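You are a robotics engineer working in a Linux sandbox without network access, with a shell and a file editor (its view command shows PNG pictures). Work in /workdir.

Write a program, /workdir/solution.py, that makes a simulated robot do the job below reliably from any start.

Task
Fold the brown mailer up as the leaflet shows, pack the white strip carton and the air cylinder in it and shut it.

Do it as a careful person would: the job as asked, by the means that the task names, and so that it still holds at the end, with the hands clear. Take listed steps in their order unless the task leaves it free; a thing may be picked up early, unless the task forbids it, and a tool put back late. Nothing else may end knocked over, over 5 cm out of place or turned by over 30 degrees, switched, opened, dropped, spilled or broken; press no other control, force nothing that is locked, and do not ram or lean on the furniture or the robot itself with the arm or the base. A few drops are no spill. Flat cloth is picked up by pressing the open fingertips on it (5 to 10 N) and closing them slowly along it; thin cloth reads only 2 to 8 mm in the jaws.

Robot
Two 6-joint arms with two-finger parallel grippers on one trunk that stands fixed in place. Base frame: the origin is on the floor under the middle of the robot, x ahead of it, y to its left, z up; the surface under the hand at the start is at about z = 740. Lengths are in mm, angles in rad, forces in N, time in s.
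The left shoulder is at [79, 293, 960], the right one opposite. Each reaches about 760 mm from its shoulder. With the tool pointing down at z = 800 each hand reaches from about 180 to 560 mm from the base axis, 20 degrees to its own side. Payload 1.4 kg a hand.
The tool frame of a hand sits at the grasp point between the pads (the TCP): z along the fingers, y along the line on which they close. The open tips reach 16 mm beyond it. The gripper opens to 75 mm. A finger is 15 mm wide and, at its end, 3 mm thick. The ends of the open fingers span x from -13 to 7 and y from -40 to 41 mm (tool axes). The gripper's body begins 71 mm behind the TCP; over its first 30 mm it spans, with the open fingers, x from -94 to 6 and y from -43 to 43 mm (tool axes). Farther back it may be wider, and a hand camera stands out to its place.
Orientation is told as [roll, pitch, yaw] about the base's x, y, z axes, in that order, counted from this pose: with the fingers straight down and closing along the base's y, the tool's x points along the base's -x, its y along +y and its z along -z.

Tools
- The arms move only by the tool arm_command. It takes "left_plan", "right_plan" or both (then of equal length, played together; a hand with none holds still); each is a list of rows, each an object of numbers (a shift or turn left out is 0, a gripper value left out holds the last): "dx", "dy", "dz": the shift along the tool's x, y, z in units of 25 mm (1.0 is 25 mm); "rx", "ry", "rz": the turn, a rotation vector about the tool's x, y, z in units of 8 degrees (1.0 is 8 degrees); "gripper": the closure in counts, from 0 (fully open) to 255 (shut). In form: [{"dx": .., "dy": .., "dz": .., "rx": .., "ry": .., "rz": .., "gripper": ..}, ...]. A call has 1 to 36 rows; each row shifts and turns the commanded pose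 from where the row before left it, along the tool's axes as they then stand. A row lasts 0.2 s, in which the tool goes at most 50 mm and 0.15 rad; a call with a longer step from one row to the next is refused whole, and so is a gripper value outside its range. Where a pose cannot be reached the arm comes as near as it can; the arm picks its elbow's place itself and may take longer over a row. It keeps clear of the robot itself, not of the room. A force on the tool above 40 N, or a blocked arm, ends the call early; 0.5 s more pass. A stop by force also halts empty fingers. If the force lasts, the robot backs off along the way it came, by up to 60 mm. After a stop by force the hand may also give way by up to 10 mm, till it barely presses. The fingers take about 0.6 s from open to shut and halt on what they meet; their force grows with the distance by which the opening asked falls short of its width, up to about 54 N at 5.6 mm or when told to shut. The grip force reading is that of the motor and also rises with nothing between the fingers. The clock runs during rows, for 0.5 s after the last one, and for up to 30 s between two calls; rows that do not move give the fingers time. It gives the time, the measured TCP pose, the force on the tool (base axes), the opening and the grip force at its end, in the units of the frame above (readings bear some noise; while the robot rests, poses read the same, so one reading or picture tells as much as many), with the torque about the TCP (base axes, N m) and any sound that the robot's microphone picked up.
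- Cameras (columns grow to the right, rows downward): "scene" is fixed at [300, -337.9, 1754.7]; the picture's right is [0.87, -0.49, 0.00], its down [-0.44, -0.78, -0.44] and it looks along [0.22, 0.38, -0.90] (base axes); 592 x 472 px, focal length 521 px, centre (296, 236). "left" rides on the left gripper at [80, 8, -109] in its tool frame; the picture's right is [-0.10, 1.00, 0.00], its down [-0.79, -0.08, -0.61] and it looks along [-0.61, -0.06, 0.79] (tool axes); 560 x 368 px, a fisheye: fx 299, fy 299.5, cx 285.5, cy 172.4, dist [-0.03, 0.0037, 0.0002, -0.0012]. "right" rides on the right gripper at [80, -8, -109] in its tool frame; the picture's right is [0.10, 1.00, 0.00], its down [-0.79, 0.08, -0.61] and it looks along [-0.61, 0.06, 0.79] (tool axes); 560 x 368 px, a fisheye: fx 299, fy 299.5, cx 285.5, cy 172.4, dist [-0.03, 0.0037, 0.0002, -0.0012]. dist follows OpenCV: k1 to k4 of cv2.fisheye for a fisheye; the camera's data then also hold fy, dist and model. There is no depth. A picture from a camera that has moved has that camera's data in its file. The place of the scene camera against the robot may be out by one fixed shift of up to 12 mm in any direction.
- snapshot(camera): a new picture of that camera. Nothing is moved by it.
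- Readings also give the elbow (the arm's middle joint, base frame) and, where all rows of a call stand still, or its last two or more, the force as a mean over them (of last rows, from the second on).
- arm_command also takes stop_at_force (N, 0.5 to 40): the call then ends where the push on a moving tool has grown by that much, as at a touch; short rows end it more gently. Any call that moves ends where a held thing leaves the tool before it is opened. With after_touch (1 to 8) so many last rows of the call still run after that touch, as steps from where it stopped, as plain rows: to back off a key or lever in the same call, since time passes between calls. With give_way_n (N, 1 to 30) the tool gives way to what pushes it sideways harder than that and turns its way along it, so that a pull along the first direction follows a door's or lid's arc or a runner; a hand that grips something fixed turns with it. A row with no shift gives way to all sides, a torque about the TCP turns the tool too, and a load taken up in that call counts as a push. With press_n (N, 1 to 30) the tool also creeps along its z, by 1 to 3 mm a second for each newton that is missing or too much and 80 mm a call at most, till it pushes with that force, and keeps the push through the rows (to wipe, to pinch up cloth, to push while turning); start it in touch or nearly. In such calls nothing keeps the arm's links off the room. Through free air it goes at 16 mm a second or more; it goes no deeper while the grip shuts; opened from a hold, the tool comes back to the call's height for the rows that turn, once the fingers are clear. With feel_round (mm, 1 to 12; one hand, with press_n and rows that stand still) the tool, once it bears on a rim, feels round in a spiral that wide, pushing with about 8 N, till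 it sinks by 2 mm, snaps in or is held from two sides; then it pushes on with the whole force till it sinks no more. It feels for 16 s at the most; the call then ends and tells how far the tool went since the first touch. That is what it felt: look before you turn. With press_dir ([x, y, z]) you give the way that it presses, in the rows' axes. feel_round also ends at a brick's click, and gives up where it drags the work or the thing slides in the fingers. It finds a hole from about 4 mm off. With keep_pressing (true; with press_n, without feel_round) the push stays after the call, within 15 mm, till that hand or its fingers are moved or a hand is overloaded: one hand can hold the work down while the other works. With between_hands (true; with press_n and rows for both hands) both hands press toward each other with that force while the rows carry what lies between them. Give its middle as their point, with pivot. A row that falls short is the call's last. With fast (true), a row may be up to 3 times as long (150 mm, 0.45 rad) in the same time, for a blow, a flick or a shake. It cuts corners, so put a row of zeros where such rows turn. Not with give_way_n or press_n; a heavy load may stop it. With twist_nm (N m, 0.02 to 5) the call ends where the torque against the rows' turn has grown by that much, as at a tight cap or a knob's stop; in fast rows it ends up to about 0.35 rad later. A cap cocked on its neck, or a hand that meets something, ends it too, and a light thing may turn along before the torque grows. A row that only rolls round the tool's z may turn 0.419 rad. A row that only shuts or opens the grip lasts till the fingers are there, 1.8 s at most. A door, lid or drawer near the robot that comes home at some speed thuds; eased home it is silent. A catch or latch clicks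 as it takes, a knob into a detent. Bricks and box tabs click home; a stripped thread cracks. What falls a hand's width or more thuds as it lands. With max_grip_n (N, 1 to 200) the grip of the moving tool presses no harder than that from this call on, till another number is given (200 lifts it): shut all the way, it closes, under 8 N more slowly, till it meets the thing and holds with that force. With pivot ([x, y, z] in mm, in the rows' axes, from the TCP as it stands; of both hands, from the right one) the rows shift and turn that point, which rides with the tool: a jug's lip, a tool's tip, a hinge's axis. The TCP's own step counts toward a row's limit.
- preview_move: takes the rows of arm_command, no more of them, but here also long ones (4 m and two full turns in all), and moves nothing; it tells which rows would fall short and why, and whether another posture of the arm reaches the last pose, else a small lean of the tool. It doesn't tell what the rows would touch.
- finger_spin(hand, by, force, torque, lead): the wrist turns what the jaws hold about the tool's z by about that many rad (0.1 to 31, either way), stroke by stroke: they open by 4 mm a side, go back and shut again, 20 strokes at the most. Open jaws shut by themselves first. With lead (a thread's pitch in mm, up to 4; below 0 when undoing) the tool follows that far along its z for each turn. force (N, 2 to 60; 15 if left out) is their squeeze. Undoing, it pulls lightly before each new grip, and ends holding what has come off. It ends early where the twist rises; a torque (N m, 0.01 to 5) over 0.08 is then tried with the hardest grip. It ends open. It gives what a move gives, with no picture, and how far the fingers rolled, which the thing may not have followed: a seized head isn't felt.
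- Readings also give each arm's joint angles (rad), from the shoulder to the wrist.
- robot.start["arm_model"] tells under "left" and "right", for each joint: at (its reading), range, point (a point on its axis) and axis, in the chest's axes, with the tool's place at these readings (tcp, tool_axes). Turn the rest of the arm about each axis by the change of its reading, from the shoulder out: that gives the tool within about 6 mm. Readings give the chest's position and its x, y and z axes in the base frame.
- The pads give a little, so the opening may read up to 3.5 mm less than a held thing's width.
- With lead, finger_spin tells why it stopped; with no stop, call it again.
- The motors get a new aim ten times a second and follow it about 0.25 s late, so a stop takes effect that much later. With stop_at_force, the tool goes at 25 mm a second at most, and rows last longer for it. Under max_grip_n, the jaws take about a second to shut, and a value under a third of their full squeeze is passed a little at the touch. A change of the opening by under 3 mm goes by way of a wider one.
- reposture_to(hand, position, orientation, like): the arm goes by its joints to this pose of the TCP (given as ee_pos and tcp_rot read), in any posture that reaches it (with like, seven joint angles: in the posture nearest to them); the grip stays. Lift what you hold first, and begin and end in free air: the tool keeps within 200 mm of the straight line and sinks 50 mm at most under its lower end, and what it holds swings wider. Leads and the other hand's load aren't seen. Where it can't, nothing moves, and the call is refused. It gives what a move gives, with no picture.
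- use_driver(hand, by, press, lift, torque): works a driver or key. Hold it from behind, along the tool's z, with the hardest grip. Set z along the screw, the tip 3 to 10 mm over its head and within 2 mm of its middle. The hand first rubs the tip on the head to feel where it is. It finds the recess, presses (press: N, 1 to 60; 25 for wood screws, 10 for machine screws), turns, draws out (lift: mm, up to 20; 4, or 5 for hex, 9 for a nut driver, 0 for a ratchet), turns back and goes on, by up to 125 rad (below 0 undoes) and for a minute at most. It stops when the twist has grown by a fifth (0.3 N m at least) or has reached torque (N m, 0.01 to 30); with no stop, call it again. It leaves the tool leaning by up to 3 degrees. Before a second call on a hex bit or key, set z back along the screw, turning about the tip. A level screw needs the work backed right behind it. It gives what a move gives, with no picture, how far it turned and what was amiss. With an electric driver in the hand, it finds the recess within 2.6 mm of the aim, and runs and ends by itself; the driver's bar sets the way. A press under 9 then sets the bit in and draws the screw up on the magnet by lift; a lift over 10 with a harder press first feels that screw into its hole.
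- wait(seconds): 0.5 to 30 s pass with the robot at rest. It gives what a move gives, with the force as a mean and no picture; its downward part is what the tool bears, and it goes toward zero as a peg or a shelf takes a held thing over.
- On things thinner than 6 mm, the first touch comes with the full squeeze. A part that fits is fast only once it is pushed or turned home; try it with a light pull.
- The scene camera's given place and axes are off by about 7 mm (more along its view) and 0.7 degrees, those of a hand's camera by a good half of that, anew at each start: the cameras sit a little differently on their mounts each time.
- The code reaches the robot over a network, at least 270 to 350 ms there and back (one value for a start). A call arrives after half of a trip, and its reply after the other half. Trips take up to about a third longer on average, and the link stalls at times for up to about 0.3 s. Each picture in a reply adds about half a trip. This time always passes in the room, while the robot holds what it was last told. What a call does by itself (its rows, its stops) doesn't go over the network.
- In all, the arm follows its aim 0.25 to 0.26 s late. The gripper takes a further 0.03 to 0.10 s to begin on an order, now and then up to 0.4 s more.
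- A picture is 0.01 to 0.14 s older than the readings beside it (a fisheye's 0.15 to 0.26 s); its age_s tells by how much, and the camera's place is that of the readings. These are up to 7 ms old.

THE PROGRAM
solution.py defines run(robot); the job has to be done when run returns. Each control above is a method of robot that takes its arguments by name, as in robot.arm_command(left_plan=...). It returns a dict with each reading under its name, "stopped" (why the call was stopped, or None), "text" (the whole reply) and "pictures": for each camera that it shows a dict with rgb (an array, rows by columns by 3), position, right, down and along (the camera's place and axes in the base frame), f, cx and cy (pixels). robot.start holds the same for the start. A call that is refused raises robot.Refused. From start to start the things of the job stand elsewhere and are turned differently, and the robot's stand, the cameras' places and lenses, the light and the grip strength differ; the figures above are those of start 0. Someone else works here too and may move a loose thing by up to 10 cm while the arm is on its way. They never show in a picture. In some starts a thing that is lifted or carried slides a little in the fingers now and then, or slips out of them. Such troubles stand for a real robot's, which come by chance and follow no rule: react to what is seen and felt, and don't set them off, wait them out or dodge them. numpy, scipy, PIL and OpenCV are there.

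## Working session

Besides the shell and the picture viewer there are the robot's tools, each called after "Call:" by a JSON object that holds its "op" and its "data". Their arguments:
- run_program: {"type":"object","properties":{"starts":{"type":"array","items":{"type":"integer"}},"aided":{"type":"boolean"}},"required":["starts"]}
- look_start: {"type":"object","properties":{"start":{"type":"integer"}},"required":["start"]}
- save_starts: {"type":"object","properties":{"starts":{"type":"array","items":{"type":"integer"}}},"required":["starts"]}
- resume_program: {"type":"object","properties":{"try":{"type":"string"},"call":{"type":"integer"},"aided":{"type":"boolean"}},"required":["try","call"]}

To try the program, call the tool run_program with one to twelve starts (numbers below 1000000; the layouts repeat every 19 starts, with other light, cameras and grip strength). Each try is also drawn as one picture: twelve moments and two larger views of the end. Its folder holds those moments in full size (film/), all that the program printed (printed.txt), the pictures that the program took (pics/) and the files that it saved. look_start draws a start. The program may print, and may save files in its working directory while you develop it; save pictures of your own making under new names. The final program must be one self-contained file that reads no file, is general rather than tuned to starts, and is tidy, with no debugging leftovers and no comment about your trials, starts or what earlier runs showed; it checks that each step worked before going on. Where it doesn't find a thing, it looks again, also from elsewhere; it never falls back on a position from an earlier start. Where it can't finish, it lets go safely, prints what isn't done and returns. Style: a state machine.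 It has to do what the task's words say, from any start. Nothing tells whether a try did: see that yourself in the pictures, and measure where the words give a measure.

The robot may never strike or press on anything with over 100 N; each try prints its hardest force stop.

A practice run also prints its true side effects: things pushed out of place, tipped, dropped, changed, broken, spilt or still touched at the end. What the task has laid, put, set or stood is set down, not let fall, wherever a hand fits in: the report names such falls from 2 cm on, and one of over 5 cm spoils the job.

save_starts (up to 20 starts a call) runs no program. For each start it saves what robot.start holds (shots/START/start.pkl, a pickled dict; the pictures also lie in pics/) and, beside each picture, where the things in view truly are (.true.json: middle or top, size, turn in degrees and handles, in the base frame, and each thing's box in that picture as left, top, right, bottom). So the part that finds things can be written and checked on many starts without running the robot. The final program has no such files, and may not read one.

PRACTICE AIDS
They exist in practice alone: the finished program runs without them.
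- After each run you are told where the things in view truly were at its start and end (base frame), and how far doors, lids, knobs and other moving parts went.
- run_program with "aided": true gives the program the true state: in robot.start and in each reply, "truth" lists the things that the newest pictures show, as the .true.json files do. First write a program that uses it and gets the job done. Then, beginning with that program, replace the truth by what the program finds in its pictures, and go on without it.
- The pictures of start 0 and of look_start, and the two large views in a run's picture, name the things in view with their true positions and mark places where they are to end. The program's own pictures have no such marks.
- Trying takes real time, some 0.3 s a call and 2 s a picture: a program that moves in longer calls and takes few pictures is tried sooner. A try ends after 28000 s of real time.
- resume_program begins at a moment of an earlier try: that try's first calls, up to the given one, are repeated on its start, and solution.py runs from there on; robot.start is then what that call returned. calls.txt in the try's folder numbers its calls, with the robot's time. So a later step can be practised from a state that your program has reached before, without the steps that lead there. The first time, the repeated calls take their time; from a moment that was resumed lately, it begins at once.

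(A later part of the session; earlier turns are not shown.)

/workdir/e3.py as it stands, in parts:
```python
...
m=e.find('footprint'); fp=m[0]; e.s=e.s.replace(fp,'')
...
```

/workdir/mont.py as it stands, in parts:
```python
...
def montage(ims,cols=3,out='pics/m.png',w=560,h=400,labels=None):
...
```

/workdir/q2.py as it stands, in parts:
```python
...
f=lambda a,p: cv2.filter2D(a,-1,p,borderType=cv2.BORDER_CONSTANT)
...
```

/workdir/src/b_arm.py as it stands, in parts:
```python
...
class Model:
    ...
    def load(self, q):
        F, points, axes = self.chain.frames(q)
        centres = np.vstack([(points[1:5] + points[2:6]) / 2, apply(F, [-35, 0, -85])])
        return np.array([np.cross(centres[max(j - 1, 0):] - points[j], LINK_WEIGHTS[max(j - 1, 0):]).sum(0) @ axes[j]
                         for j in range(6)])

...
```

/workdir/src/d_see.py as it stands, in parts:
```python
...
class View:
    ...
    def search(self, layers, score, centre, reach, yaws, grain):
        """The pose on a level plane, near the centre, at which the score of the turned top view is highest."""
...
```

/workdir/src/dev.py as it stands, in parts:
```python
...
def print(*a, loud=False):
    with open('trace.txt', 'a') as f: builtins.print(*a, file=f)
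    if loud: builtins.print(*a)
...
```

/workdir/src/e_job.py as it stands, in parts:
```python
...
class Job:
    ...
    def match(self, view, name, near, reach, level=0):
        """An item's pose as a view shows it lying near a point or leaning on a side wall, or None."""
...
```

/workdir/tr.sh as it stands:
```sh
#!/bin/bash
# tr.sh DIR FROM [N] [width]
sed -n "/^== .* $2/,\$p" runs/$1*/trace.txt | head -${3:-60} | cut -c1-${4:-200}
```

```bash
cd /workdir; sed -n '395,562p' runs/072_start252/calls.txt | cut -c1-110 | awk '{printf "%s | ", $0} NR%3==0{print ""}' | cut -c1-260 | head -70; ls runs/072_start252/pics | grep png | tail -40 | tr '\n' ' '; cat mont.py | head -30
```

```text
395 920.0 s arm_command | 396 921.2 s arm_command | 397 922.6 s arm_command | 
398 924.6 s arm_command | 399 926.1 s arm_command | 400 926.4 s snapshot | 
401 929.0 s arm_command | 402 933.0 s arm_command | 403 933.3 s snapshot | 
404 935.7 s arm_command | 405 938.2 s arm_command | 406 940.0 s arm_command | 
407 943.3 s arm_command | 408 943.7 s snapshot | 409 946.2 s snapshot | 
410 951.2 s arm_command | 411 952.2 s reposture_to | 412 953.2 s reposture_to | 
413 956.8 s arm_command | 414 957.1 s snapshot | 415 960.3 s arm_command | 
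416 963.5 s arm_command | 417 965.1 s arm_command | 418 971.2 s arm_command | 
419 974.9 s arm_command | 420 976.3 s arm_command | 421 977.7 s arm_command | 
422 979.7 s arm_command | 423 981.1 s arm_command | 424 981.5 s snapshot | 
425 984.0 s arm_command | 426 988.0 s arm_command | 427 988.4 s snapshot | 
428 989.9 s reposture_to | 429 991.0 s reposture_to | 430 993.4 s arm_command | 
431 995.6 s arm_command | 432 1000.3 s arm_command | 433 1003.0 s arm_command | 
434 1004.6 s arm_command | 435 1006.1 s arm_command | 436 1007.5 s arm_command | 
437 1008.9 s arm_command | 438 1010.9 s arm_command | 439 1018.7 s wait | 
440 1021.6 s arm_command | 441 1027.0 s arm_command | 442 1027.2 s snapshot | 
443 1029.3 s reposture_to | 444 1030.3 s reposture_to | 445 1032.8 s arm_command | 
446 1035.1 s arm_command | 447 1039.8 s arm_command | 448 1042.4 s arm_command | 
449 1044.0 s arm_command | 450 1045.5 s arm_command | 451 1046.9 s arm_command | 
452 1048.1 s arm_command | 453 1049.9 s arm_command | 454 1057.7 s wait | 
455 1060.5 s arm_command | 456 1065.8 s arm_command | 457 1066.2 s snapshot | 
458 1068.2 s reposture_to | 459 1069.2 s reposture_to | 460 1074.6 s arm_command | 
461 1076.3 s arm_command | 462 1083.2 s arm_command | 463 1087.7 s arm_command | 
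464 1088.0 s snapshot | 465 1091.0 s arm_command | 466 1092.7 s arm_command | 
467 1097.8 s arm_command | 468 1099.2 s arm_command | 469 1100.8 s wait | 
470 1101.1 s snapshot | 471 1103.8 s arm_command | 472 1105.5 s wait | 
473 1105.8 s snapshot | 474 1108.6 s arm_command | 475 1110.2 s wait | 
476 1110.5 s snapshot | 477 1113.3 s arm_command | 478 1114.9 s wait | 
479 1115.2 s snapshot | 480 1117.8 s arm_command | 481 1119.5 s wait | 
482 1119.8 s snapshot | 483 1123.1 s arm_command | 484 1125.1 s arm_command | 
485 1126.4 s arm_command | 486 1130.0 s arm_command | 487 1131.4 s arm_command | 
488 1136.3 s arm_command | 489 1137.3 s reposture_to | 490 1138.3 s reposture_to | 
491 1138.7 s snapshot | 492 1143.4 s arm_command | 493 1144.4 s reposture_to | 
494 1145.4 s reposture_to | 495 1151.6 s arm_command | 496 1153.4 s arm_command | 
497 1157.1 s arm_command | 498 1161.5 s arm_command | 499 1161.9 s snapshot | 
500 1164.6 s arm_command | 501 1164.8 s snapshot | 502 1167.4 s arm_command | 
503 1169.2 s arm_command | 504 1171.2 s arm_command | 505 1176.4 s arm_command | 
506 1177.9 s arm_command | 507 1179.5 s wait | 508 1179.8 s snapshot | 
509 1183.0 s arm_command | 510 1184.6 s wait | 511 1184.9 s snapshot | 
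512 1187.5 s arm_command | 513 1189.2 s wait | 514 1189.5 s snapshot | 
515 1192.2 s arm_command | 516 1193.8 s wait | 517 1194.1 s snapshot | 
518 1196.7 s arm_command | 519 1198.3 s wait | 520 1198.6 s snapshot | 
521 1201.9 s arm_command | 522 1204.0 s arm_command | 523 1205.2 s arm_command | 
524 1208.8 s arm_command | 525 1210.2 s arm_command | 526 1215.1 s arm_command | 
527 1216.1 s reposture_to | 528 1217.1 s reposture_to | 529 1217.4 s snapshot | 
530 1226.2 s arm_command | 531 1227.6 s arm_command | 532 1229.5 s arm_command | 
533 1231.8 s arm_command | 534 1236.6 s arm_command | 535 1237.6 s reposture_to | 
536 1238.6 s reposture_to | 537 1239.0 s snapshot | 538 1248.3 s arm_command | 
539 1249.8 s arm_command | 540 1251.7 s arm_command | 541 1253.9 s arm_command | 
542 1258.4 s arm_command | 543 1259.5 s reposture_to | 544 1260.6 s reposture_to | 
545 1260.8 s snapshot | 546 1263.5 s reposture_to | 547 1264.6 s reposture_to | 
548 1264.9 s snapshot | 549 1266.4 s reposture_to | 550 1267.5 s reposture_to | 
551 1267.8 s snapshot | 552 1269.5 s reposture_to | 553 1270.5 s reposture_to | 
554 1270.8 s snapshot | 555 1272.4 s reposture_to | 556 1273.4 s reposture_to | 
557 1273.7 s snapshot | 558 1275.2 s reposture_to | 559 1276.2 s reposture_to | 
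560 1276.5 s snapshot | 561 1278.0 s reposture_to | 562 1279.0 s reposture_to | 
388_right.png 391_scene.png 399_right.png 402_scene.png 406_left.png 416_left.png 419_scene.png 424_scene.png 431_scene.png 442_left.png 445_scene.png 450_scene.png 451_scene.png 456_left.png 466_left.png 469_scene.png 484_scene.png 499_scene.png 506_right.png 512_right.png 515_right.png 518_right.png 521_right.png 524_right.png 534_scene.png 542_right.png 544_right.png 551_right.png 554_right.png 557_right.png 560_right.png 563_right.png 573_scene.png 581_scene.png 589_scene.png 592_scene.png 595_scene.png 598_scene.png 601_scene.png 604_scene.png import sys,pickle,cv2,numpy as np,glob,os
def load(run):
    d=sorted(glob.glob(f'runs/{int(run):03d}_*'))[0]
    f=glob.glob(d+'/**/log.pkl',recursive=True)[0]
    return pickle.load(open(f,'rb'))
def pics(log):
    return [(tag,c,p,r) for tag,r,_ in log if tag.startswith('snap') for c,p in r['pictures'].items()]
def montage(ims,cols=3,out='pics/m.png',w=560,h=400,labels=None):
    T=[]
    for i,a in enumerate(ims):
        s=min(w/a.shape[1],h/a.shape[0]); a=cv2.resize(a,None,fx=s,fy=s,interpolation=cv2.INTER_CUBIC if s>1 else cv2.INTER_AREA)
        t=np.zeros((h,w,3),np.uint8); t[:a.shape[0],:a.shape[1]]=a[:h,:w]
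        if labels: cv2.putText(t,labels[i],(3,14),0,0.5,(255,255,0),1,cv2.LINE_AA)
        T.append(t)
    while len(T)%cols: T.append(np.zeros_like(T[0]))
    cv2.imwrite(out,np.vstack([np.hstack(T[k:k+cols]) for k in range(0,len(T),cols)])[...,::-1])
if __name__=='__main__':
    P=pics(load(sys.argv[1])); sel=eval('list(range(len(P)))['+sys.argv[2]+']') if ':' in sys.argv[2] else eval('['+sys.argv[2]+']')
    cols=int(sys.argv[3]) if len(sys.argv)>3 else 3
    w=int(sys.argv[4]) if len(sys.argv)>4 else 560
    print(len(P))
    montage([P[i][2]['rgb'] for i in sel],cols,labels=[f'{i} {P[i][1]} {P[i][0][5:]}' for i in sel],w=w,h=int(w*368/560))
```

```bash
cd /workdir; python3 - <<'EOF'
from mont import *
d='runs/072_start252/pics/'
N=['506_right','512_right','515_right','518_right','524_right','534_scene','542_right','544_right','551_right','563_right','573_scene','581_scene']
montage([cv2.imread(d+n+'.png')[...,::-1] for n in N],4,'pics/m.png',480,330,N)
d='runs/072_start262/pics/'
N=['578_right','584_right','606_left','609_left']
ims=[cv2.imread(d+n+'.png')[...,::-1] for n in N]
for s in (251,256):
    F=sorted(glob.glob(f'runs/072_start{s}/pics/*_right.png'))[-2:]
    ims+=[cv2.imread(f)[...,::-1] for f in F]; N+=[f[9:] for f in F]
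montage(ims,4,'pics/m2.png',480,330,N)
EOF
cat rp.py | head -70
```

```text
"""replay helpers: a Job as it stood at a logged call"""
from plan import *
import solution as SOL, functools
@functools.lru_cache(3)
def log(run): return pickle.load(open(f'/workdir/runs/{run}/log.pkl','rb'))
def at(run, n, check=False):
    L=log(run); tag,r,info=L[n]
    class R(Fake):
        def __init__(s): s.start=L[0][1]; s.r=dict(r); s.r['stopped']=None; s.r['text']=''
        def snapshot(s,camera): return s.r
    job=Job(R()); a=job.arms; a.reading=job.arms.robot.r
    for h in HANDS: a.model[h].error=info['err'][h].copy(); a.sync(h)
    job.eyes.scene=info['scene']; job.box=info['box'].copy(); job.angles=dict(info['angles'])
    if check:
        a.__class__=Check; err={h:a.model[h].error for h in HANDS}; a.setup(job); a.ang=dict(job.angles)
        for h in HANDS: a.model[h].error=err[h]; a.w[h]=r[h+'_width']
    return job
def clutter(run):
    L=log(run); k=next(k for k,l in enumerate(L) if l[0].startswith('snap') and 'scene' in l[1]['pictures']); c=next(l[2] for l in L[1:] if l[2]['G'] is not None)
    j=at(run,k); j.eyes.scene=c['scene']; v=j.eyes.look('scene')
    return cv2.dilate(((v.card > 0) > cv2.dilate(v.cover(c['box'], {}), np.ones((9, 9)))).astype(np.uint8), np.ones((5, 5))) > 0
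```

View /workdir/pics/m.png

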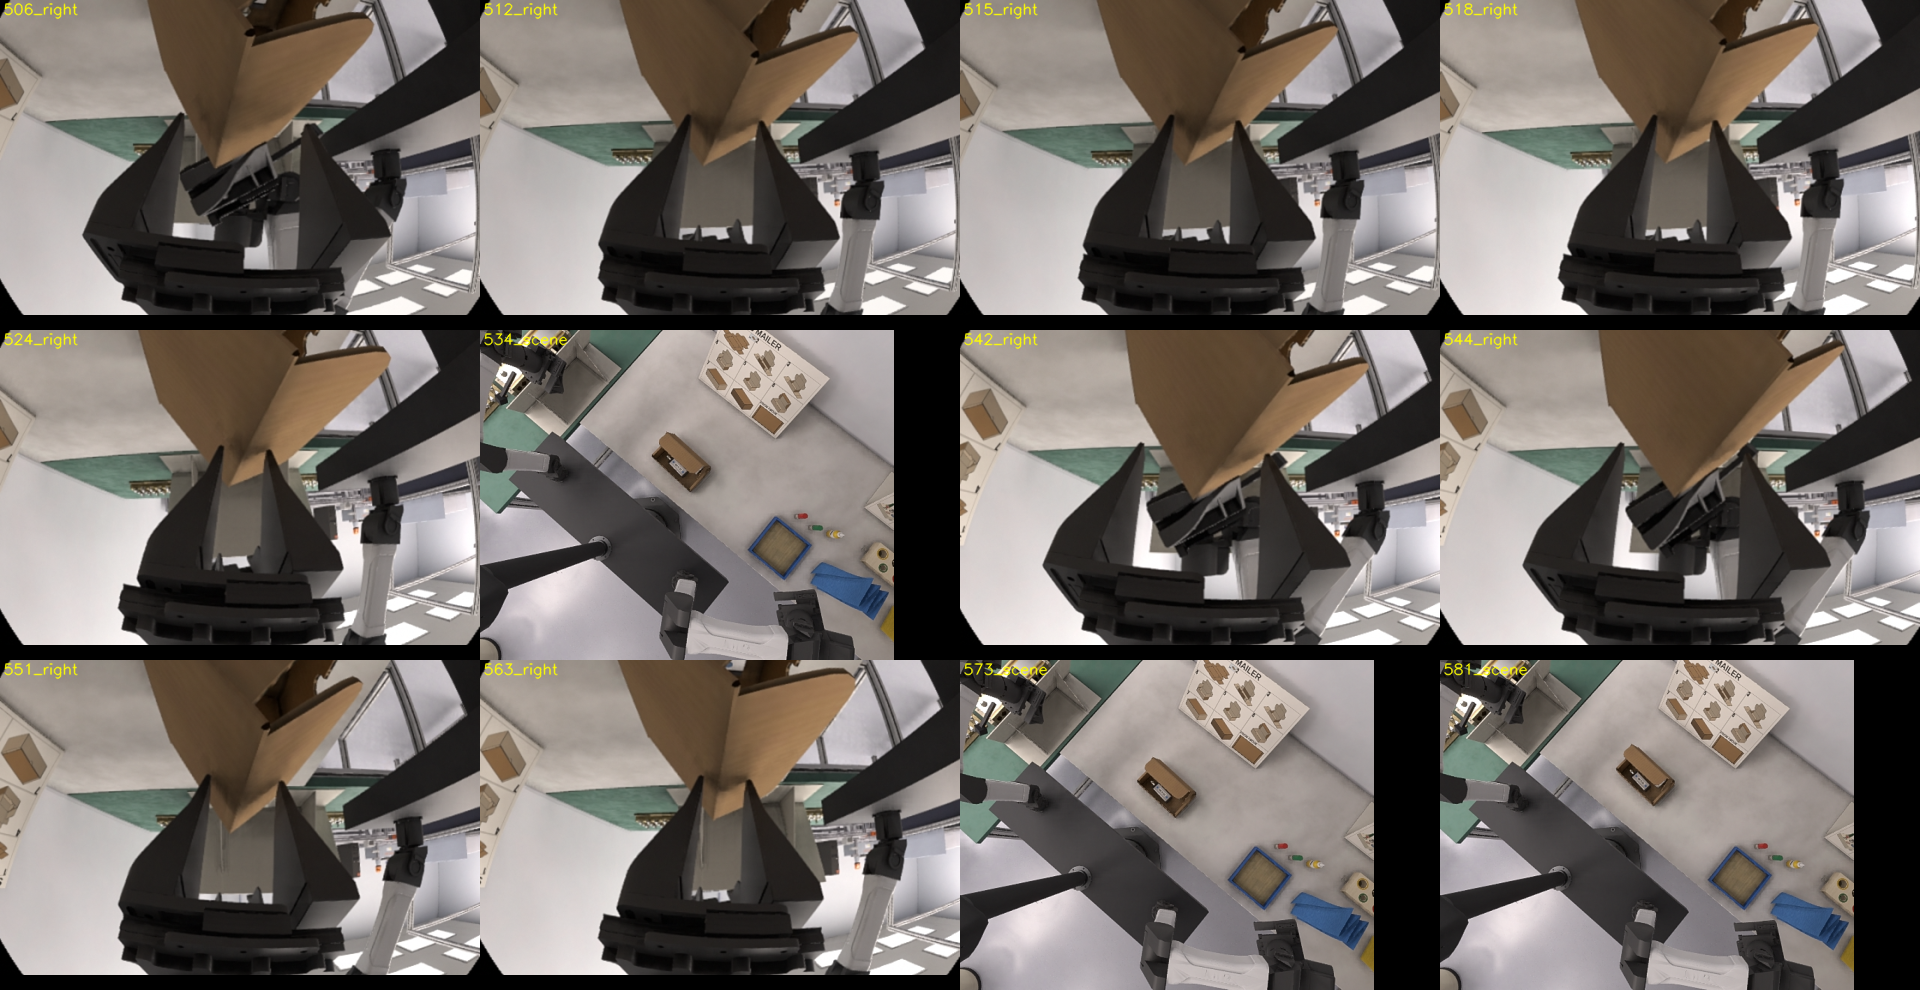

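View /workdir/pics/m2.png

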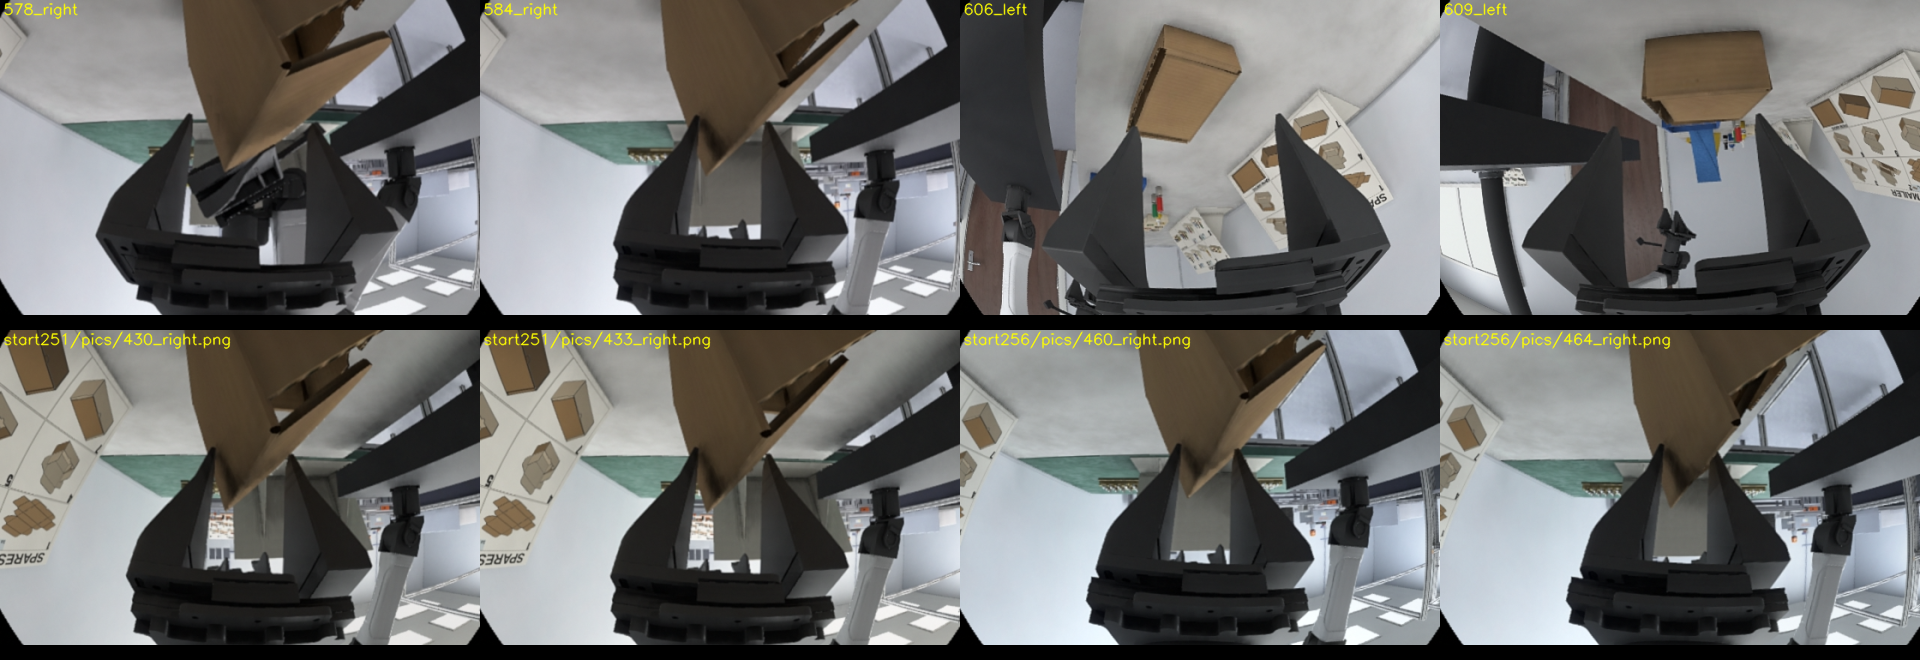

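```bash
cd /workdir; cat src/dev.py; python3 - <<'EOF'
import json,glob,numpy as np
np.set_printoptions(precision=2,suppress=True)
for s,k in ((252,13),(251,4),(256,4),(262,3)):
    print(s)
    for f in sorted(glob.glob(f'runs/072_start{s}/pics/*_right.json'))[-k:]:
        j=json.load(open(f)); print('  ',f[-14:],np.array(j['position']),np.array(j['along']),np.array(j['right']))
for d in sorted(glob.glob('runs/07[02]_*')):
    F=[int(f.split('/')[-1][:3]) for f in sorted(glob.glob(d+'/pics/*_right.json'))]
    print(d,[n for n in F if n>F[-1]-30])
EOF
sed -n '127,147p' src/e_job.py
```

```text
# ---- development harness
import pickle, glob, sys, traceback, builtins, time
def print(*a, loud=False):
    with open('trace.txt', 'a') as f: builtins.print(*a, file=f)
    if loud: builtins.print(*a)
SHORT = {'front wall':'front','back wall':'back','left outer wall':'left outer','left wall top':'left top','left inner wall':'left inner','right outer wall':'right outer','right wall top':'right top','right inner wall':'right inner','left lid wing':'left wing','right lid wing':'right wing','tuck flap':'flap','lid flap':'flap'}
ABBR = {'front':'F','back':'B','left front ear':'LFe','right front ear':'RFe','left back ear':'LBe','right back ear':'RBe','left outer':'Lo','left top':'Lt','left inner':'Li','right outer':'Ro','right top':'Rt','right inner':'Ri','left wing':'Lw','right wing':'Rw'}
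def true_state(r):
    """(pose or None, angles, tilt)"""
    A = {}; M = None; tilt = None; src = []; dst = []
    for t in r.get('truth', []):
        n = t['name'][13:]; n = SHORT.get(n, n)
        if 'now' in t and t['name'].startswith('brown'):
            A[n] = t['now']
            p = {'front': (-59, 0), 'back': (59, 0), 'left outer': (0, 103.4), 'right outer': (0, -103.4)}.get(n)
            if p: src.append(p); dst.append(t['pivot'][:2])
        if t['name'] == 'brown mailer':
            M = pose((t['centre'][0], t['centre'][1], 740), rz(t['yaw'] + 90)); tilt = (t['tilt'], t['centre'][2] - 741); src.append((0, 0)); dst.append(t['centre'][:2])
    if M is not None and len(src) >= 4:
        s, d = np.array(src, float) @ [1, 1j], np.array(dst, float) @ [1, 1j]
        w = ((d - d.mean()) * np.conj(s - s.mean())).sum(); w /= abs(w); c = d.mean() - w * s.mean()
        M = on_table(c.real, c.imag, np.degrees(np.angle(w)))
    return M, A, tilt
def state_text(M, A, tilt=None):
    o = [] if M is None else ['M(%.0f,%.0f,%.1f%s)' % (M[0, 3], M[1, 3], yaw_of(M), ' t%g z%g' % tilt if tilt and any(tilt) else '')]
    return ' '.join(o + ['%s=%.0f' % (ABBR.get(n, n), a) for n, a in sorted(A.items()) if abs(a) >= .5])
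class Spy:
    def __init__(s, robot, n=0):
        s.robot, s.start, s.n, s.log, s.job, s.last = robot, robot.start, n, [('start', robot.start, None)], None, ''
        s.Refused = robot.Refused
    G = None
    def truth(s): return s.log[-1][1]
    def gauge(s, job):
        M = true_state(s.start)[0]
        for l in s.log:
            if l[0].startswith('snap') and 'scene' in l[1]['pictures']: M = true_state(l[1])[0]; break
        if M is None: return
        s.G = job.box @ inv(M); print('gauge', (job.box - M)[:2, 3].round(1), 'yaw %.1f' % yaw_of(s.G))
        for h in HANDS: print(h, ((job.arms.model[h].error - ERROR_MEAN) / ERROR_SIGMA).round(1).tolist())
    def compare(s, box, angles, share, overlap):
        M, A, _ = true_state(s.truth()); o = ['   see %.2f %d' % (share, overlap), state_text(box, {})]
        if M is not None and s.G is not None:
            D = inv(s.G @ M) @ box; o.append('err(%.1f,%.1f,%.1f)' % (*D[:2, 3], yaw_of(D)))
        print(*o, *['%s=%.0f/%s' % (ABBR.get(n, n), a, '%.0f' % A[n] if n in A else '?') for n, a in angles.items()])
    def compare_item(s, name, value, place):
        o = ['   item', name, '%.2f' % value, '(%.0f,%.0f,%.0f)' % (*place[:2, 3], yaw_of(place))]
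        for t in s.truth().get('truth', []):
            if t['name'] == {'carton': 'white strip carton', 'cylinder': 'air cylinder'}[name] and s.G is not None:
                D = inv(s.G @ on_table(*t['centre'][:2], t['yaw'])) @ place; o.append('err(%.1f,%.1f,%.1f)' % (*D[:2, 3], wrap(yaw_of(D), 180)))
        print(*o)
    def __getattr__(s, name):
        def call(**k):
            s.n += 1
            r = getattr(s.robot, name)(**k); j = s.job
            f = sys._getframe(1)
            while f.f_back and f.f_code.co_name in ('go', 'move', 'travel', 'look', 'wait', 'firmly', 'recover', 'press', 'fit', '<dictcomp>', '<listcomp>', '<lambda>'): f = f.f_back
            tag = '%s:%d' % (f.f_code.co_name[:9], f.f_lineno - f.f_code.co_firstlineno)
            s.log.append((('snap ' if name == 'snapshot' else 'go ') + '%d %s' % (s.n, tag), {**j.arms.reading, **{a: v for a, v in r.items() if a != 'text'}}, dict(G=s.G, scene=j.eyes.scene, box=j.box.copy(), angles=dict(j.angles), asked=dict(j.arms.asked), err={h: j.arms.model[h].error.copy() for h in HANDS})))
            v = lambda x, d=0: '(' + ','.join('%.*f' % (d, a) for a in x) + ')'
            o = []
            for h in HANDS:
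                if h + '_plan' in k:
                    w = j.arms.way[h]; T = j.arms.model[h].tool(np.array(r[h + '_joint angles'])[JOINTS]); B = inv(j.box)
                    o.append(h[0] + v(apply(B, w.P)) + 'd' + v(apply(B @ T, w.at) - apply(B, w.P)) + 'F' + v(B[:3, :3] @ r[h + '_force']) + 'w%.0f' % r[h + '_width'] + ('g%.0f' % r[h + '_grasp_force'] if w.width and r[h + '_grasp_force'] > 4 else ''))
            if name == 'reposture_to': o.append(k['hand'] + v(np.array(r[k['hand'] + '_ee_pos']) - k['position'], 1) + ' t=%.1f' % r['time_s'])
            if name == 'snapshot': o.append('#%d %s' % (sum(l[0].startswith('snap') for l in s.log) - 1, k['camera']))
            st = true_state(r); st = (state_text(st[0], {}, st[2]), state_text(None, st[1])); parts = [st[0]] * bool(st[0]) + st[1].split()
            new = [p for p in parts if p not in s.last]; s.last = parts if parts else s.last
            extra = ['%s: %s' % (a, str(b)[:110]) for a, b in r.items() if ('out of reach' in a or 'sound' in a or 'hear' in a or a != 'text' and isinstance(b, str) and 'click' in b or a == 'stopped') and b]
            extra += [l[:120] for l in r.get('text', '').split('\n') if re.search('click|sound|heard|thud', l)]
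            print(s.n, tag, *o, *new, *extra)
            return r
        return call
class Stop(Exception): pass
def run(robot):
    global print
    spy = Spy(robot); job = Job(spy); spy.job = job; step = job.step; quiet = print
    def marked(state):
        a = job.arms
        print('==', spy.n, state, 't=%.0f' % a.reading['time_s'], time.strftime('%H:%M:%S')); spy.state = state
        if state == LAST or a.reading['time_s'] > TMAX: raise Stop
        try: return step(state)
        except (Trouble, robot.Refused, ValueError, IndexError, StopIteration, cv2.error):
            e = sys.exc_info(); print('TROUBLE', spy.n, state, str(e[1])[:100], [(f.name, f.lineno) for f in traceback.extract_tb(e[2])][2:5], loud=True)
            raise
    job.step = marked
    try:
        try: job.work()
        except Stop: pass
        print('END', spy.state, 't=%.0f' % job.arms.reading['time_s'], spy.last, loud=True)
    except Exception:
        e = sys.exc_info(); print('ERROR', repr(e[1]), [(f.name, f.lineno) for f in traceback.extract_tb(e[2])], loud=True)
    finally:
        pickle.dump(spy.log, open('log.pkl', 'wb'))
TMAX = 1600
252
   506_right.json [ 405.3 -156.   939.6] [-0.09  0.98 -0.19] [-0.99 -0.08  0.08]
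   512_right.json [ 405.3 -158.1  933.4] [-0.09  0.97 -0.21] [-0.99 -0.07  0.09]
   515_right.json [ 405.2 -158.   933.4] [-0.09  0.97 -0.21] [-0.99 -0.07  0.1 ]
   518_right.json [ 405.2 -157.9  934.9] [-0.1   0.97 -0.21] [-0.99 -0.07  0.11]
   521_right.json [ 406.7 -157.2  938. ] [-0.1   0.97 -0.21] [-0.99 -0.08  0.11]
   524_right.json [ 408.5 -156.9  938.8] [-0.1   0.97 -0.21] [-0.99 -0.08  0.12]
   542_right.json [ 420.3 -156.7  936.7] [-0.02  0.98 -0.19] [-1.   -0.01  0.06]
   544_right.json [ 420.3 -156.7  936.6] [-0.02  0.98 -0.2 ] [-1.   -0.01  0.06]
   551_right.json [ 417.8 -162.6  932.4] [-0.01  0.97 -0.23] [-1.    0.01  0.08]
   554_right.json [ 417.1 -162.6  934.1] [-0.02  0.97 -0.23] [-1.    0.    0.09]
   557_right.json [ 417.5 -162.1  937.3] [-0.02  0.97 -0.23] [-1.   -0.    0.09]
   560_right.json [ 418.2 -161.8  939.3] [-0.02  0.97 -0.23] [-0.99 -0.    0.1 ]
   563_right.json [ 420.7 -162.1  940.2] [-0.02  0.97 -0.23] [-1.    0.    0.09]
251
   367_right.json [ 383.5 -119.2  977.9] [ 0.01  0.58 -0.81] [-0.99 -0.08 -0.08]
   424_right.json [ 429.6 -129.8  939.2] [-0.11  0.97 -0.21] [-0.99 -0.09  0.08]
   430_right.json [ 434.4 -130.9  933.6] [-0.1   0.97 -0.22] [-0.99 -0.09  0.06]
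   433_right.json [ 434.8 -131.4  933.2] [-0.1   0.97 -0.22] [-0.99 -0.09  0.06]
256
   453_right.json [ 408.9 -124.8  937.7] [-0.08  0.98 -0.17] [-1.   -0.08  0.  ]
   456_right.json [ 410.2 -124.7  937.1] [-0.08  0.98 -0.17] [-1.   -0.08  0.01]
   460_right.json [ 412.3 -123.1  938.7] [-0.09  0.98 -0.17] [-1.   -0.09  0.01]
   464_right.json [ 417.6 -124.2  935.5] [-0.08  0.98 -0.19] [-1.   -0.08 -0.01]
262
   489_right.json [ 355.7 -107.6  974. ] [ 0.1   0.6  -0.79] [-0.99  0.01 -0.12]
   578_right.json [ 402.2 -117.5  942. ] [-0.04  0.98 -0.21] [-0.99 -0.01  0.11]
   584_right.json [ 406.  -119.   936.7] [-0.04  0.98 -0.21] [-0.99 -0.01  0.11]
runs/070_start224 [657, 663, 666]
runs/070_start240 [416, 418, 424, 427]
runs/070_start241 [477, 479, 486, 489]
runs/070_start242 [445, 451, 455]
runs/070_start243 [412, 418, 421]
runs/070_start244 [420, 426, 429]
runs/070_start245 [410, 416, 419]
runs/070_start246 [432, 434, 441, 444, 448]
runs/070_start247 [444, 450]
runs/070_start248 [436, 438, 444, 447]
runs/070_start249 [662, 678, 680, 682, 684, 686]
runs/070_start250 [451, 457, 460, 463]
runs/072_start251 [424, 430, 433]
runs/072_start252 [542, 544, 551, 554, 557, 560, 563]
runs/072_start253 [425, 431, 434]
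runs/072_start254 [492, 494, 500, 503]
runs/072_start255 [462, 468, 471, 475]
runs/072_start256 [447, 453, 456, 460, 464]
runs/072_start257 [424, 426, 433, 436]
runs/072_start258 [436, 438, 445, 448]
runs/072_start259 [433, 435, 441, 444, 449]
runs/072_start260 [428, 430, 437, 440]
runs/072_start261 [419, 421, 428, 431]
runs/072_start262 [578, 584]
    def move(self, paths, **how):
        """Takes hands through ways that are given for the left hand in the working frame."""
        self.arms.go({h: [w.sided(h).moved(self.frame) for w in ways] for h, ways in paths.items()}, **how)

    def press(self, hand, way, force=16, drag=0):
        self.arms.press(hand, way.but(push=(0, drag, -force)).sided(hand).moved(self.frame))

    def firmly(self, hand, ways, axes=(1, 1, 1), more=(0, 0, 0), **how):
        """Takes a hand through ways one by one, and makes up for how far it is held back along the axes.

        Gives what it adds to the ways by then, and how far the hand still is from the last one.
        """
        for way in ways:
            self.move({hand: [way.shifted(*more)]}, **how)
            short = self.arms.lag(hand) @ self.frame[:3, :3] * (1, SIGN[hand], 1) - more
            more = np.clip(more + .7 * short * axes, -20, 20)
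        return more, short

    def here(self, hand):
        return self.arms.way[hand].moved(inv(self.frame)).sided(hand)
```

```bash
cd /workdir; for d in runs/06[89]_* runs/071_*; do echo -n "$d: "; grep -h "   flap " $d/trace.txt | tr -d '\n'; echo; done; ./tr.sh 071_start234 tuck 28 230
```

```text
runs/068_start183:    flap 102 depth 7   flap 112 depth 12   flap 116 depth 14
runs/068_start184:    flap 111 depth 14   flap 115 depth 15
runs/068_start198: 
runs/068_start199:    flap 105 depth 9   flap 109 depth 11   flap 110 depth 12   flap 111 depth 13   flap 113 depth 14   flap 119 depth 20
runs/068_start200:    flap 117 depth 18
runs/068_start202:    flap 106 depth 10   flap 106 depth 10   flap 108 depth 11   flap 109 depth 11   flap 111 depth 12   flap 106 depth 10   flap 110 depth 11   flap 115 depth 13
runs/068_start203:    flap 121 depth 22
runs/068_start204:    flap 106 depth 10   flap 113 depth 14
runs/068_start209: 
runs/068_start211:    flap 102 depth 7   flap 111 depth 13   flap 122 depth 18
runs/068_start213:    flap 104 depth 8   flap 113 depth 13
runs/068_start221:    flap 100 depth 6   flap 108 depth 10   flap 120 depth 16
runs/069_start198:    flap 104 depth 8   flap 110 depth 12   flap 113 depth 12   flap 117 depth 14
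runs/069_start199:    flap 109 depth 13   flap 111 depth 14   flap 119 depth 18
runs/069_start200: 
runs/069_start202:    flap 100 depth 6   flap 107 depth 9   flap 114 depth 12
runs/069_start203: 
runs/069_start209:    flap 112 depth 14   flap 120 depth 19
runs/069_start224: 
runs/069_start225:    flap 110 depth 13   flap 121 depth 19
runs/069_start229:    flap 118 depth 18
runs/069_start233:    flap 111 depth 14   flap 117 depth 17
runs/069_start234:    flap 104 depth 9   flap 113 depth 13   flap 117 depth 15
runs/069_start239:    flap 110 depth 13   flap 113 depth 15   flap 116 depth 16
runs/071_start105:    flap 111 depth 14   flap 123 depth 22
runs/071_start199: 
runs/071_start202: 
runs/071_start209: 
runs/071_start224:    flap 108 depth 12   flap 112 depth 13   flap 118 depth 16
runs/071_start225: 
runs/071_start229: 
runs/071_start233: 
runs/071_start234:    flap 102 depth 7   flap 106 depth 8   flap 108 depth 9   flap 116 depth 11
== 541 tuck t=1341 16:24:42
542 rise:7 l(-45,200,130)d(1,2,1)F(-0,1,1)w75 r(-45,-200,130)d(-1,-2,0)F(-3,-1,-1)w75 RBe=90 RFe=90 Ri=100 Ro=90 Rt=79 Rw=87
543 anchor:6 left(0.2,1.4,0.2) t=1346.0
544 anchor:6 right(-1.5,-1.5,0.7) t=1347.0
545 bend_flap:3 l(55,73,219)d(3,1,-2)F(1,-0,0)w50 flap=-1 lid=6
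546 bend_flap:4 l(55,73,219)d(2,1,-3)F(1,1,-1)w2
547 bend_flap:10 l(7,73,156)d(-3,1,-4)F(-0,1,3)w3 M(396,14,-3.0 t0 z1) flap=94 F=83 LFe=90 Lo=90 lid=26
548 take_wedg:8 r(20,0,148)d(0,1,4)F(1,-1,-0)w70 M(396,14,-3.1 t0 z1) B=87
549 see_flap:2 #53 right
   see 0.94 23290 M(389,17,-2.8) err(-1.0,-1.7,0.1) lid=25/26 flap=96/94
   see 0.91 23266 M(389,17,-2.8) err(-1.1,-1.3,0.1) lid=25/26 flap=95/94
   see 0.92 23311 M(389,17,-2.8) err(-1.2,-1.2,0.0) lid=26/26 flap=95/94
550 finish_be:8 l(9,73,153)d(-4,2,-4)F(-0,1,2)w3 M(398,14,-3.9 t1 z2) flap=97 lid=28
551 see_flap:2 #54 right
   see 0.90 23499 M(390,14,-3.6) err(-1.6,-4.8,-0.0) lid=26/28 flap=99/97
   see 0.88 23423 M(390,14,-3.6) err(-1.7,-4.7,-0.0) lid=27/28 flap=99/97
   see 0.90 23479 M(390,14,-3.5) err(-1.8,-4.6,0.0) lid=27/28 flap=98/97
552 finish_be:8 l(11,73,152)d(-4,1,-4)F(-1,1,3)w3 M(400,15,-4.7 t1 z3) flap=99 lid=29
553 take_wedg:10 r(41,-0,146)d(-1,-4,-3)F(-0,-0,4)w42 flap=100
554 take_wedg:11 l(10,73,153)d(-3,1,-4)F(1,0,-0)w8 M(399,12,-4.4) flap=98 lid=28
555 take_wedg:12 l(15,200,225)d(-1,1,-0)F(-3,1,-2)w50 RBe=90 RFe=90 Ri=101 Ro=90
556 take_wedg:19 r(41,-0,146)d(-2,-5,-3)F(-3,-1,4)w38 flap=100 lid=29
557 take_wedg:20
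558 see_flap:2 #55 right
   see 0.84 27275 M(394,13,-4.8) err(0.9,-3.8,-0.7) lid=29/29 flap=102/100
   see 0.84 27359 M(394,12,-4.8) err(0.7,-4.3,-0.7) lid=29/29 flap=102/100
   see 0.86 27307 M(394,12,-4.7) err(0.6,-4.1,-0.7) lid=29/29 flap=102/100
   flap 102 depth 7
```

```bash
cd /workdir; for r in 068_start199 068_start202 069_start198 071_start234 068_start221 069_start239 069_start202; do echo $r; ./tr.sh $r tuck 120 170 | grep -E "take_wedg:(8|10|19)|   flap |TROUBLE|lower_wed" | sed 's/take_wedg//; s/ [LR][A-Za-z]*=[0-9]*//g' | awk '/lower_wed/{n++; if(n>2) next} {print}' | awk '/^   flap/{printf "  ->%s", $0; next} {printf "\n%s",$0} END{print ""}'; done; grep -n "def lag" -A4 src/b_arm.py; grep -n -i "push" src/b_arm.py | head
```

```text
068_start199

398 :8 r(20,0,148)d(0,-0,5)F(-0,-0,0)w70 B=87
402 :10 r(41,0,146)d(3,-3,3)F(-0,-0,6)w42 flap=103  ->   flap 105 depth 9  ->   flap 109 depth 11  ->   flap 110 depth 12  ->   flap 111 depth 13  ->   flap 113 depth 14
TROUBLE 419 tuck lid and flap are not between the jaws [('tuck', 1934), ('e', 1908)]
435 :8 r(18,0,147)d(-0,1,3)F(-0,-1,1)w70 M(398,18,-2.1 t0 z1) B=87 flap=105
437 :10 r(39,0,146)d(5,-0,4)F(-2,-0,6)w43 M(397,18,-2.3 t0 z1) flap=107 lid=19  ->   flap 119 depth 20
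443 lower_wed:6 r(31,0,142)d(5,-1,-2)F(1,2,5)w38 flap=119 lid=28
444 lower_wed:6 r(18,0,135)d(7,-1,-0)F(1,1,4)w38 lid=36
068_start202

398 :8 r(20,0,148)d(1,1,4)F(1,0,0)w70 M(382,7,-3.4) B=86 lid=26
403 :10 r(41,-0,146)d(1,-3,-2)F(-0,-0,4)w43 M(386,7,-4.6) flap=100  ->   flap 106 depth 10  ->   flap 106 depth 10  ->   flap 108 depth 11  ->   flap 109 depth 11  ->   flap 111 depth 12
TROUBLE 420 tuck lid and flap are not between the jaws [('tuck', 1934), ('e', 1908)]
436 :8 r(18,0,147)d(1,1,3)F(0,-0,1)w70 M(393,8,-5.8) B=86
438 :10 r(39,0,146)d(6,0,4)F(-0,-1,7)w42 M(392,8,-5.9 t0 z1) flap=103 lid=22  ->   flap 106 depth 10  ->   flap 110 depth 11  ->   flap 115 depth 13
450 lower_wed:6 r(31,0,142)d(4,-1,-1)F(-0,1,5)w31 lid=34
451 lower_wed:6 r(19,0,135)d(5,-1,-0)F(1,2,2)w31 lid=42
069_start198

491 :8 r(20,0,148)d(1,-0,3)F(-1,-1,0)w70 M(391,24,1.6 t0 z1) B=87 lid=21
495 :10 r(41,-0,146)d(3,-1,2)F(1,0,6)w42 M(391,24,1.3 t1 z1) flap=105 lid=21
498 :19 r(41,-0,146)d(-0,-2,-0)F(-3,-2,4)w38 flap=102 lid=26  ->   flap 104 depth 8
501 :19 r(41,-0,146)d(-2,-2,-2)F(-2,-1,6)w33 B=88 flap=109 lid=28  ->   flap 110 depth 12
504 :19 r(41,-0,148)d(-1,-4,-5)F(-1,1,3)w35  ->   flap 113 depth 12
507 :19 r(41,-0,151)d(0,-1,-3)F(3,2,2)w35 M(393,24,1.0) flap=115 lid=23 stopped: stopped in row 3 (right hand): the held thing left the tool; the commanded pose 
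508 :19 r(41,-0,151)d(3,-1,-1)F(5,4,1)w35 M(392,25,1.3) flap=114 lid=20 stopped: stopped in row 2 (right hand): the held thing left the tool; the commanded pose 
509 :19 r(41,-0,151)d(2,-1,-2)F(-0,0,6)w31 M(391,25,1.5) flap=116 lid=21  ->   flap 117 depth 14
512 lower_wed:6 r(31,0,142)d(0,1,0)F(0,1,7)w31 M(392,25,1.3) flap=117 lid=29
513 lower_wed:6 r(20,-0,136)d(0,0,-0)F(0,0,6)w31 lid=37
071_start234

548 :8 r(20,0,148)d(0,1,4)F(1,-1,-0)w70 M(396,14,-3.1 t0 z1) B=87
553 :10 r(41,-0,146)d(-1,-4,-3)F(-0,-0,4)w42 flap=100
556 :19 r(41,-0,146)d(-2,-5,-3)F(-3,-1,4)w38 flap=100 lid=29  ->   flap 102 depth 7
559 :19 r(41,-0,149)d(-5,-5,-7)F(-1,0,4)w35 B=88 flap=103 lid=30  ->   flap 106 depth 8
562 :19 r(41,-0,152)d(-4,-5,-9)F(-2,-0,3)w32 flap=107  ->   flap 108 depth 9
565 :19 r(41,-0,154)d(-3,-5,-9)F(-2,-1,2)w28 flap=112 lid=29  ->   flap 116 depth 11
568 lower_wed:6 r(31,0,142)d(-2,-3,-2)F(1,2,6)w28 lid=35
569 lower_wed:6 r(22,-0,137)d(-3,-3,-5)F(-0,-0,5)w28 M(399,12,-4.5) lid=43
068_start221

412 :8 r(20,0,148)d(1,1,7)F(-1,-0,1)w70 B=86
416 :10 r(41,0,146)d(2,-2,1)F(-1,-1,2)w43 flap=100  ->   flap 100 depth 6  ->   flap 108 depth 10  ->   flap 120 depth 16
430 lower_wed:6 r(31,0,142)d(3,1,-2)F(3,1,6)w30 lid=33
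431 lower_wed:6 r(20,0,136)d(4,1,-2)F(-0,2,3)w30 lid=41
069_start239

386 :8 r(20,-0,148)d(-1,-1,5)F(-0,-1,1)w70 M(392,25,0.7 t0 z1) B=86 F=83
388 :10 r(41,-0,146)d(1,-2,4)F(1,-1,6)w43 M(392,25,1.0) flap=102 lid=22
391 :19 r(41,-0,146)d(1,-3,1)F(-1,1,4)w39 flap=109  ->   flap 110 depth 13
394 :19 r(41,-0,146)d(1,-2,1)F(3,1,4)w37 flap=113 lid=22  ->   flap 113 depth 15
397 :19 r(41,-0,145)d(3,-3,1)F(-2,-0,5)w36 flap=116  ->   flap 116 depth 16
400 lower_wed:6 r(31,0,142)d(4,-2,-1)F(1,0,5)w35 flap=120 lid=29
401 lower_wed:6 r(19,0,135)d(6,-1,-0)F(1,1,4)w35 lid=37
069_start202

399 :8 r(20,0,148)d(1,0,5)F(-1,1,1)w70 M(392,8,0.8) B=86
403 :10 r(41,0,146)d(2,-2,2)F(-2,-1,6)w43 flap=100
406 :19 r(41,0,146)d(1,-2,-1)F(-1,-0,4)w38 flap=100 lid=30  ->   flap 100 depth 6
409 :19 r(41,0,147)d(-0,-3,-3)F(0,0,4)w34 B=87 flap=105  ->   flap 107 depth 9
412 :19 r(41,0,149)d(-0,-3,-5)F(-2,-1,4)w32 flap=113 lid=29  ->   flap 114 depth 12
415 lower_wed:6 r(31,0,142)d(1,-1,-2)F(0,1,4)w31 flap=114 lid=35
416 lower_wed:6 r(20,0,136)d(2,-0,-1)F(3,2,4)w31 flap=113 lid=42
161:    def lag(self, hand):
162-        """How far the hand's point is from where it was sent."""
163-        way = self.way[hand]
164-        return way.P - apply(self.tool(hand), way.at)
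165-
99:        """The pose to ask for so that the soft arm comes to the way and pushes there as it says."""
102:        torque = np.cross(axes, apply(F, way.at) - points) @ way.push / 1000
107:    """A hand's pose, told by the place P of its point `at`, with the push of that point and the jaws' width."""
109:    def __init__(self, P, R, at=TIP, push=(0, 0, 0), width=None):
110:        self.P, self.at, self.push = (np.array(v, float) for v in (P, at, push))
124:        """The same pose, told by the fingertips and without its push."""
128:        return Way(apply(X, self.P), X[:3, :3] @ self.R, self.at, X[:3, :3] @ self.push, self.width)
133:        return Way(S @ self.P, S @ self.R @ S, S @ self.at, S @ self.push, self.width)
139:                   self.push + s * (other.push - self.push), other.width)
202:                            far / 42, angle / .13, np.linalg.norm(a.push - b.push) / 4)
```

```bash
cd /workdir; cat > q10.py <<'EOF'
import glob,re
for d in sorted(glob.glob('runs/06[89]_*')+glob.glob('runs/071_*')):
    L=open(d+'/trace.txt').read().split('\n')
    i0=next((i for i,l in enumerate(L) if re.match(r'== \d+ tuck',l)),None)
    if i0 is None: continue
    M=lambda l:[float(v) for v in re.search(r'M\(([-\d.]+),([-\d.]+),([-\d.]+)',l).groups()]
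    b=next(l for l in L[i0::-1] if l.startswith('   see')); x0=M(b)[0]
    o=[]; dd=''
    for i in range(i0+1,len(L)):
        if L[i].startswith('==') or 'TROUBLE' in L[i]: break
        m=re.search(r'take_wedg:\d+ r\((\d+),[-\d]+,(\d+)\)d(\([^)]*\))',L[i])
        if m: dd='%s,%s%s'%m.groups()
        if L[i].startswith('   flap '):
            s=L[i-1]; o.append('[%s skid%+.0f %s f%s d%s]'%(dd,M(s)[0]-x0,re.search(r'lid=\S+',s).group(),*L[i].split()[1::2]))
    print(d[5:].replace('_start','_'),re.search(r'err\([^,]*',b).group() if 'err' in b else '',*o[:4])
EOF
python3 q10.py; sed -n 1,60p src/c_box.py | grep -n "def panel_poses" -A22; grep -n "def lean" -A6 src/*.py; grep -n "def aim" -A4 src/*.py;  grep -n "slide(" src/e_job.py
```

```text
068_183 err(0.2 [41,146(-0,-4,-2) skid+16 lid=29/29 f102 d7] [41,148(1,-3,-5) skid+15 lid=28/29 f112 d12] [41,150(5,-1,-1) skid+10 lid=23/22 f116 d14]
068_184 err(1.3 [41,146(5,-0,3) skid+6 lid=20/21 f111 d14] [41,144(4,-1,4) skid+1 lid=23/21 f115 d15]
068_199 err(-2.4 [41,146(1,-3,1) skid+11 lid=24/24 f105 d9] [41,145(0,-3,0) skid+11 lid=25/25 f109 d11] [41,146(-1,-3,-1) skid+11 lid=24/24 f110 d12] [41,147(-2,-3,-0) skid+11 lid=23/24 f111 d13]
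068_200 err(0.0 [41,146(6,-1,0) skid+8 lid=21/17 f117 d18]
068_202 err(-0.2 [41,146(2,-4,-3) skid+15 lid=28/29 f106 d10] [41,149(1,-3,-5) skid+14 lid=28/29 f106 d10] [41,150(-1,-3,-6) skid+14 lid=27/28 f108 d11] [41,152(-0,-3,-7) skid+14 lid=27/27 f109 d11]
068_203 err(-0.1 [41,146(3,-3,-4) skid+2 lid=19/20 f121 d22]
068_204 err(-1.6 [41,146(0,-1,1) skid+10 lid=34/23 f106 d10] [41,146(3,1,3) skid+7 lid=20/20 f113 d14]
068_211 err(1.1 [41,146(-1,-2,-1) skid+13 lid=27/28 f102 d7] [41,147(-2,-3,-4) skid+12 lid=27/29 f111 d13] [41,150(1,-3,-7) skid+7 lid=24/26 f122 d18]
068_213 err(-2.6 [41,146(0,-1,-0) skid+13 lid=26/27 f104 d8] [41,147(2,-2,-1) skid+13 lid=26/26 f113 d13]
068_221 err(0.6 [41,146(1,-2,0) skid+15 lid=28/28 f100 d6] [41,146(-0,-1,-0) skid+15 lid=29/28 f108 d10] [41,146(2,-0,-3) skid+12 lid=29/27 f120 d16]
069_198 err(0.2 [41,146(-0,-2,-0) skid+12 lid=27/26 f104 d8] [41,146(-2,-2,-2) skid+8 lid=30/26 f110 d12] [41,148(-1,-4,-5) skid+9 lid=30/26 f113 d12] [41,151(2,-1,-2) skid+8 lid=22/21 f117 d14]
069_199 err(-3.3 [41,146(2,-3,-1) skid+9 lid=23/23 f109 d13] [41,147(2,-4,-2) skid+10 lid=23/23 f111 d14] [41,148(7,-2,-2) skid+8 lid=20/20 f119 d18]
069_202 err(-1.0 [41,146(1,-2,-1) skid+16 lid=30/30 f100 d6] [41,147(-0,-3,-3) skid+15 lid=30/30 f107 d9] [41,149(-0,-3,-5) skid+10 lid=34/29 f114 d12]
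069_209 err(-2.9 [41,146(1,-2,-1) skid+11 lid=22/21 f112 d14] [41,147(5,-3,-2) skid+6 lid=21/17 f120 d19]
069_225 err(0.0 [41,146(1,-3,-0) skid+7 lid=24/24 f110 d13] [41,147(1,-3,-4) skid+6 lid=22/20 f121 d19]
069_229 err(0.0 [41,146(5,-3,-3) skid+4 lid=24/20 f118 d18]
069_233 err(-2.7 [41,146(3,-1,1) skid+4 lid=23/18 f111 d14] [41,146(3,-0,-0) skid+8 lid=22/16 f117 d17]
069_234 err(-3.4 [41,146(1,-3,2) skid+12 lid=24/25 f104 d9] [41,145(1,-4,-2) skid+13 lid=27/27 f113 d13] [41,148(3,-2,-1) skid+7 lid=26/23 f117 d15]
069_239 err(0.4 [41,146(1,-3,1) skid+7 lid=22/23 f110 d13] [41,146(1,-2,1) skid+7 lid=22/22 f113 d15] [41,145(3,-3,1) skid+9 lid=23/22 f116 d16]
071_105 err(-8.1 [41,146(5,1,4) skid+4 lid=18/13 f111 d14] [41,143(7,1,4) skid+6 lid=13/12 f123 d22]
071_224 err(-1.0 [41,146(2,-1,2) skid+7 lid=23/23 f108 d12] [41,145(3,-2,2) skid+8 lid=24/23 f112 d13] [41,144(5,-0,4) skid+7 lid=20/21 f118 d16]
071_234 err(-3.1 [41,146(-2,-5,-3) skid+16 lid=29/29 f102 d7] [41,149(-5,-5,-7) skid+15 lid=30/30 f106 d8] [41,152(-4,-5,-9) skid+15 lid=30/30 f108 d9] [41,154(-3,-5,-9) skid+13 lid=31/29 f116 d11]
42:def panel_poses(angles):
43-    T = {'base': np.eye(4)}
44-    for name, (parent, point, axis, _) in PANELS.items():
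45-        if parent:
46-            T[name] = T[parent] @ about((*point, CARD / 2), (*axis, 0), angles.get(name, 0))
47-    return T
48-
49-
50-def footprint(name, margin=0):
51-    return [(x, y, 0) for x, y in band(-ITEMS[name][0] / 2 - margin, ITEMS[name][0] / 2 + margin, ITEMS[name][1] / 2 + margin)]
src/a_geo.py:125:def lean(deg, heading=0, tilt=0, back=0):
src/a_geo.py-126-    """The same, with the hand then leant back toward -x and out toward +y."""
src/a_geo.py-127-    return rx(-deg) @ ry(-back) @ aim(heading, tilt)
src/a_geo.py-128-
src/a_geo.py-129-
src/a_geo.py-130-def lens(picture, P):
src/a_geo.py-131-    """Pixels of points given in the camera's own axes."""
src/a_geo.py:120:def aim(heading=0, tilt=0, roll=0):
src/a_geo.py-121-    """A hand's orientation: turned by heading, the fingers swung forward by tilt and to the left by roll."""
src/a_geo.py-122-    return rz(heading) @ ry(-tilt) @ rx(roll) @ DOWN
src/a_geo.py-123-
src/a_geo.py-124-
708:    def slide(self, goal, heading=90):
732:            self.slide(blend(self.box, goal, .5), -90)
734:            self.slide(goal)
758:            self.slide(on_table(*STRAIGHT))
937:            self.slide(pose((0, -75 * SIGN[ITEM_HAND[name]], 0)) @ on_table(*STRAIGHT))
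```

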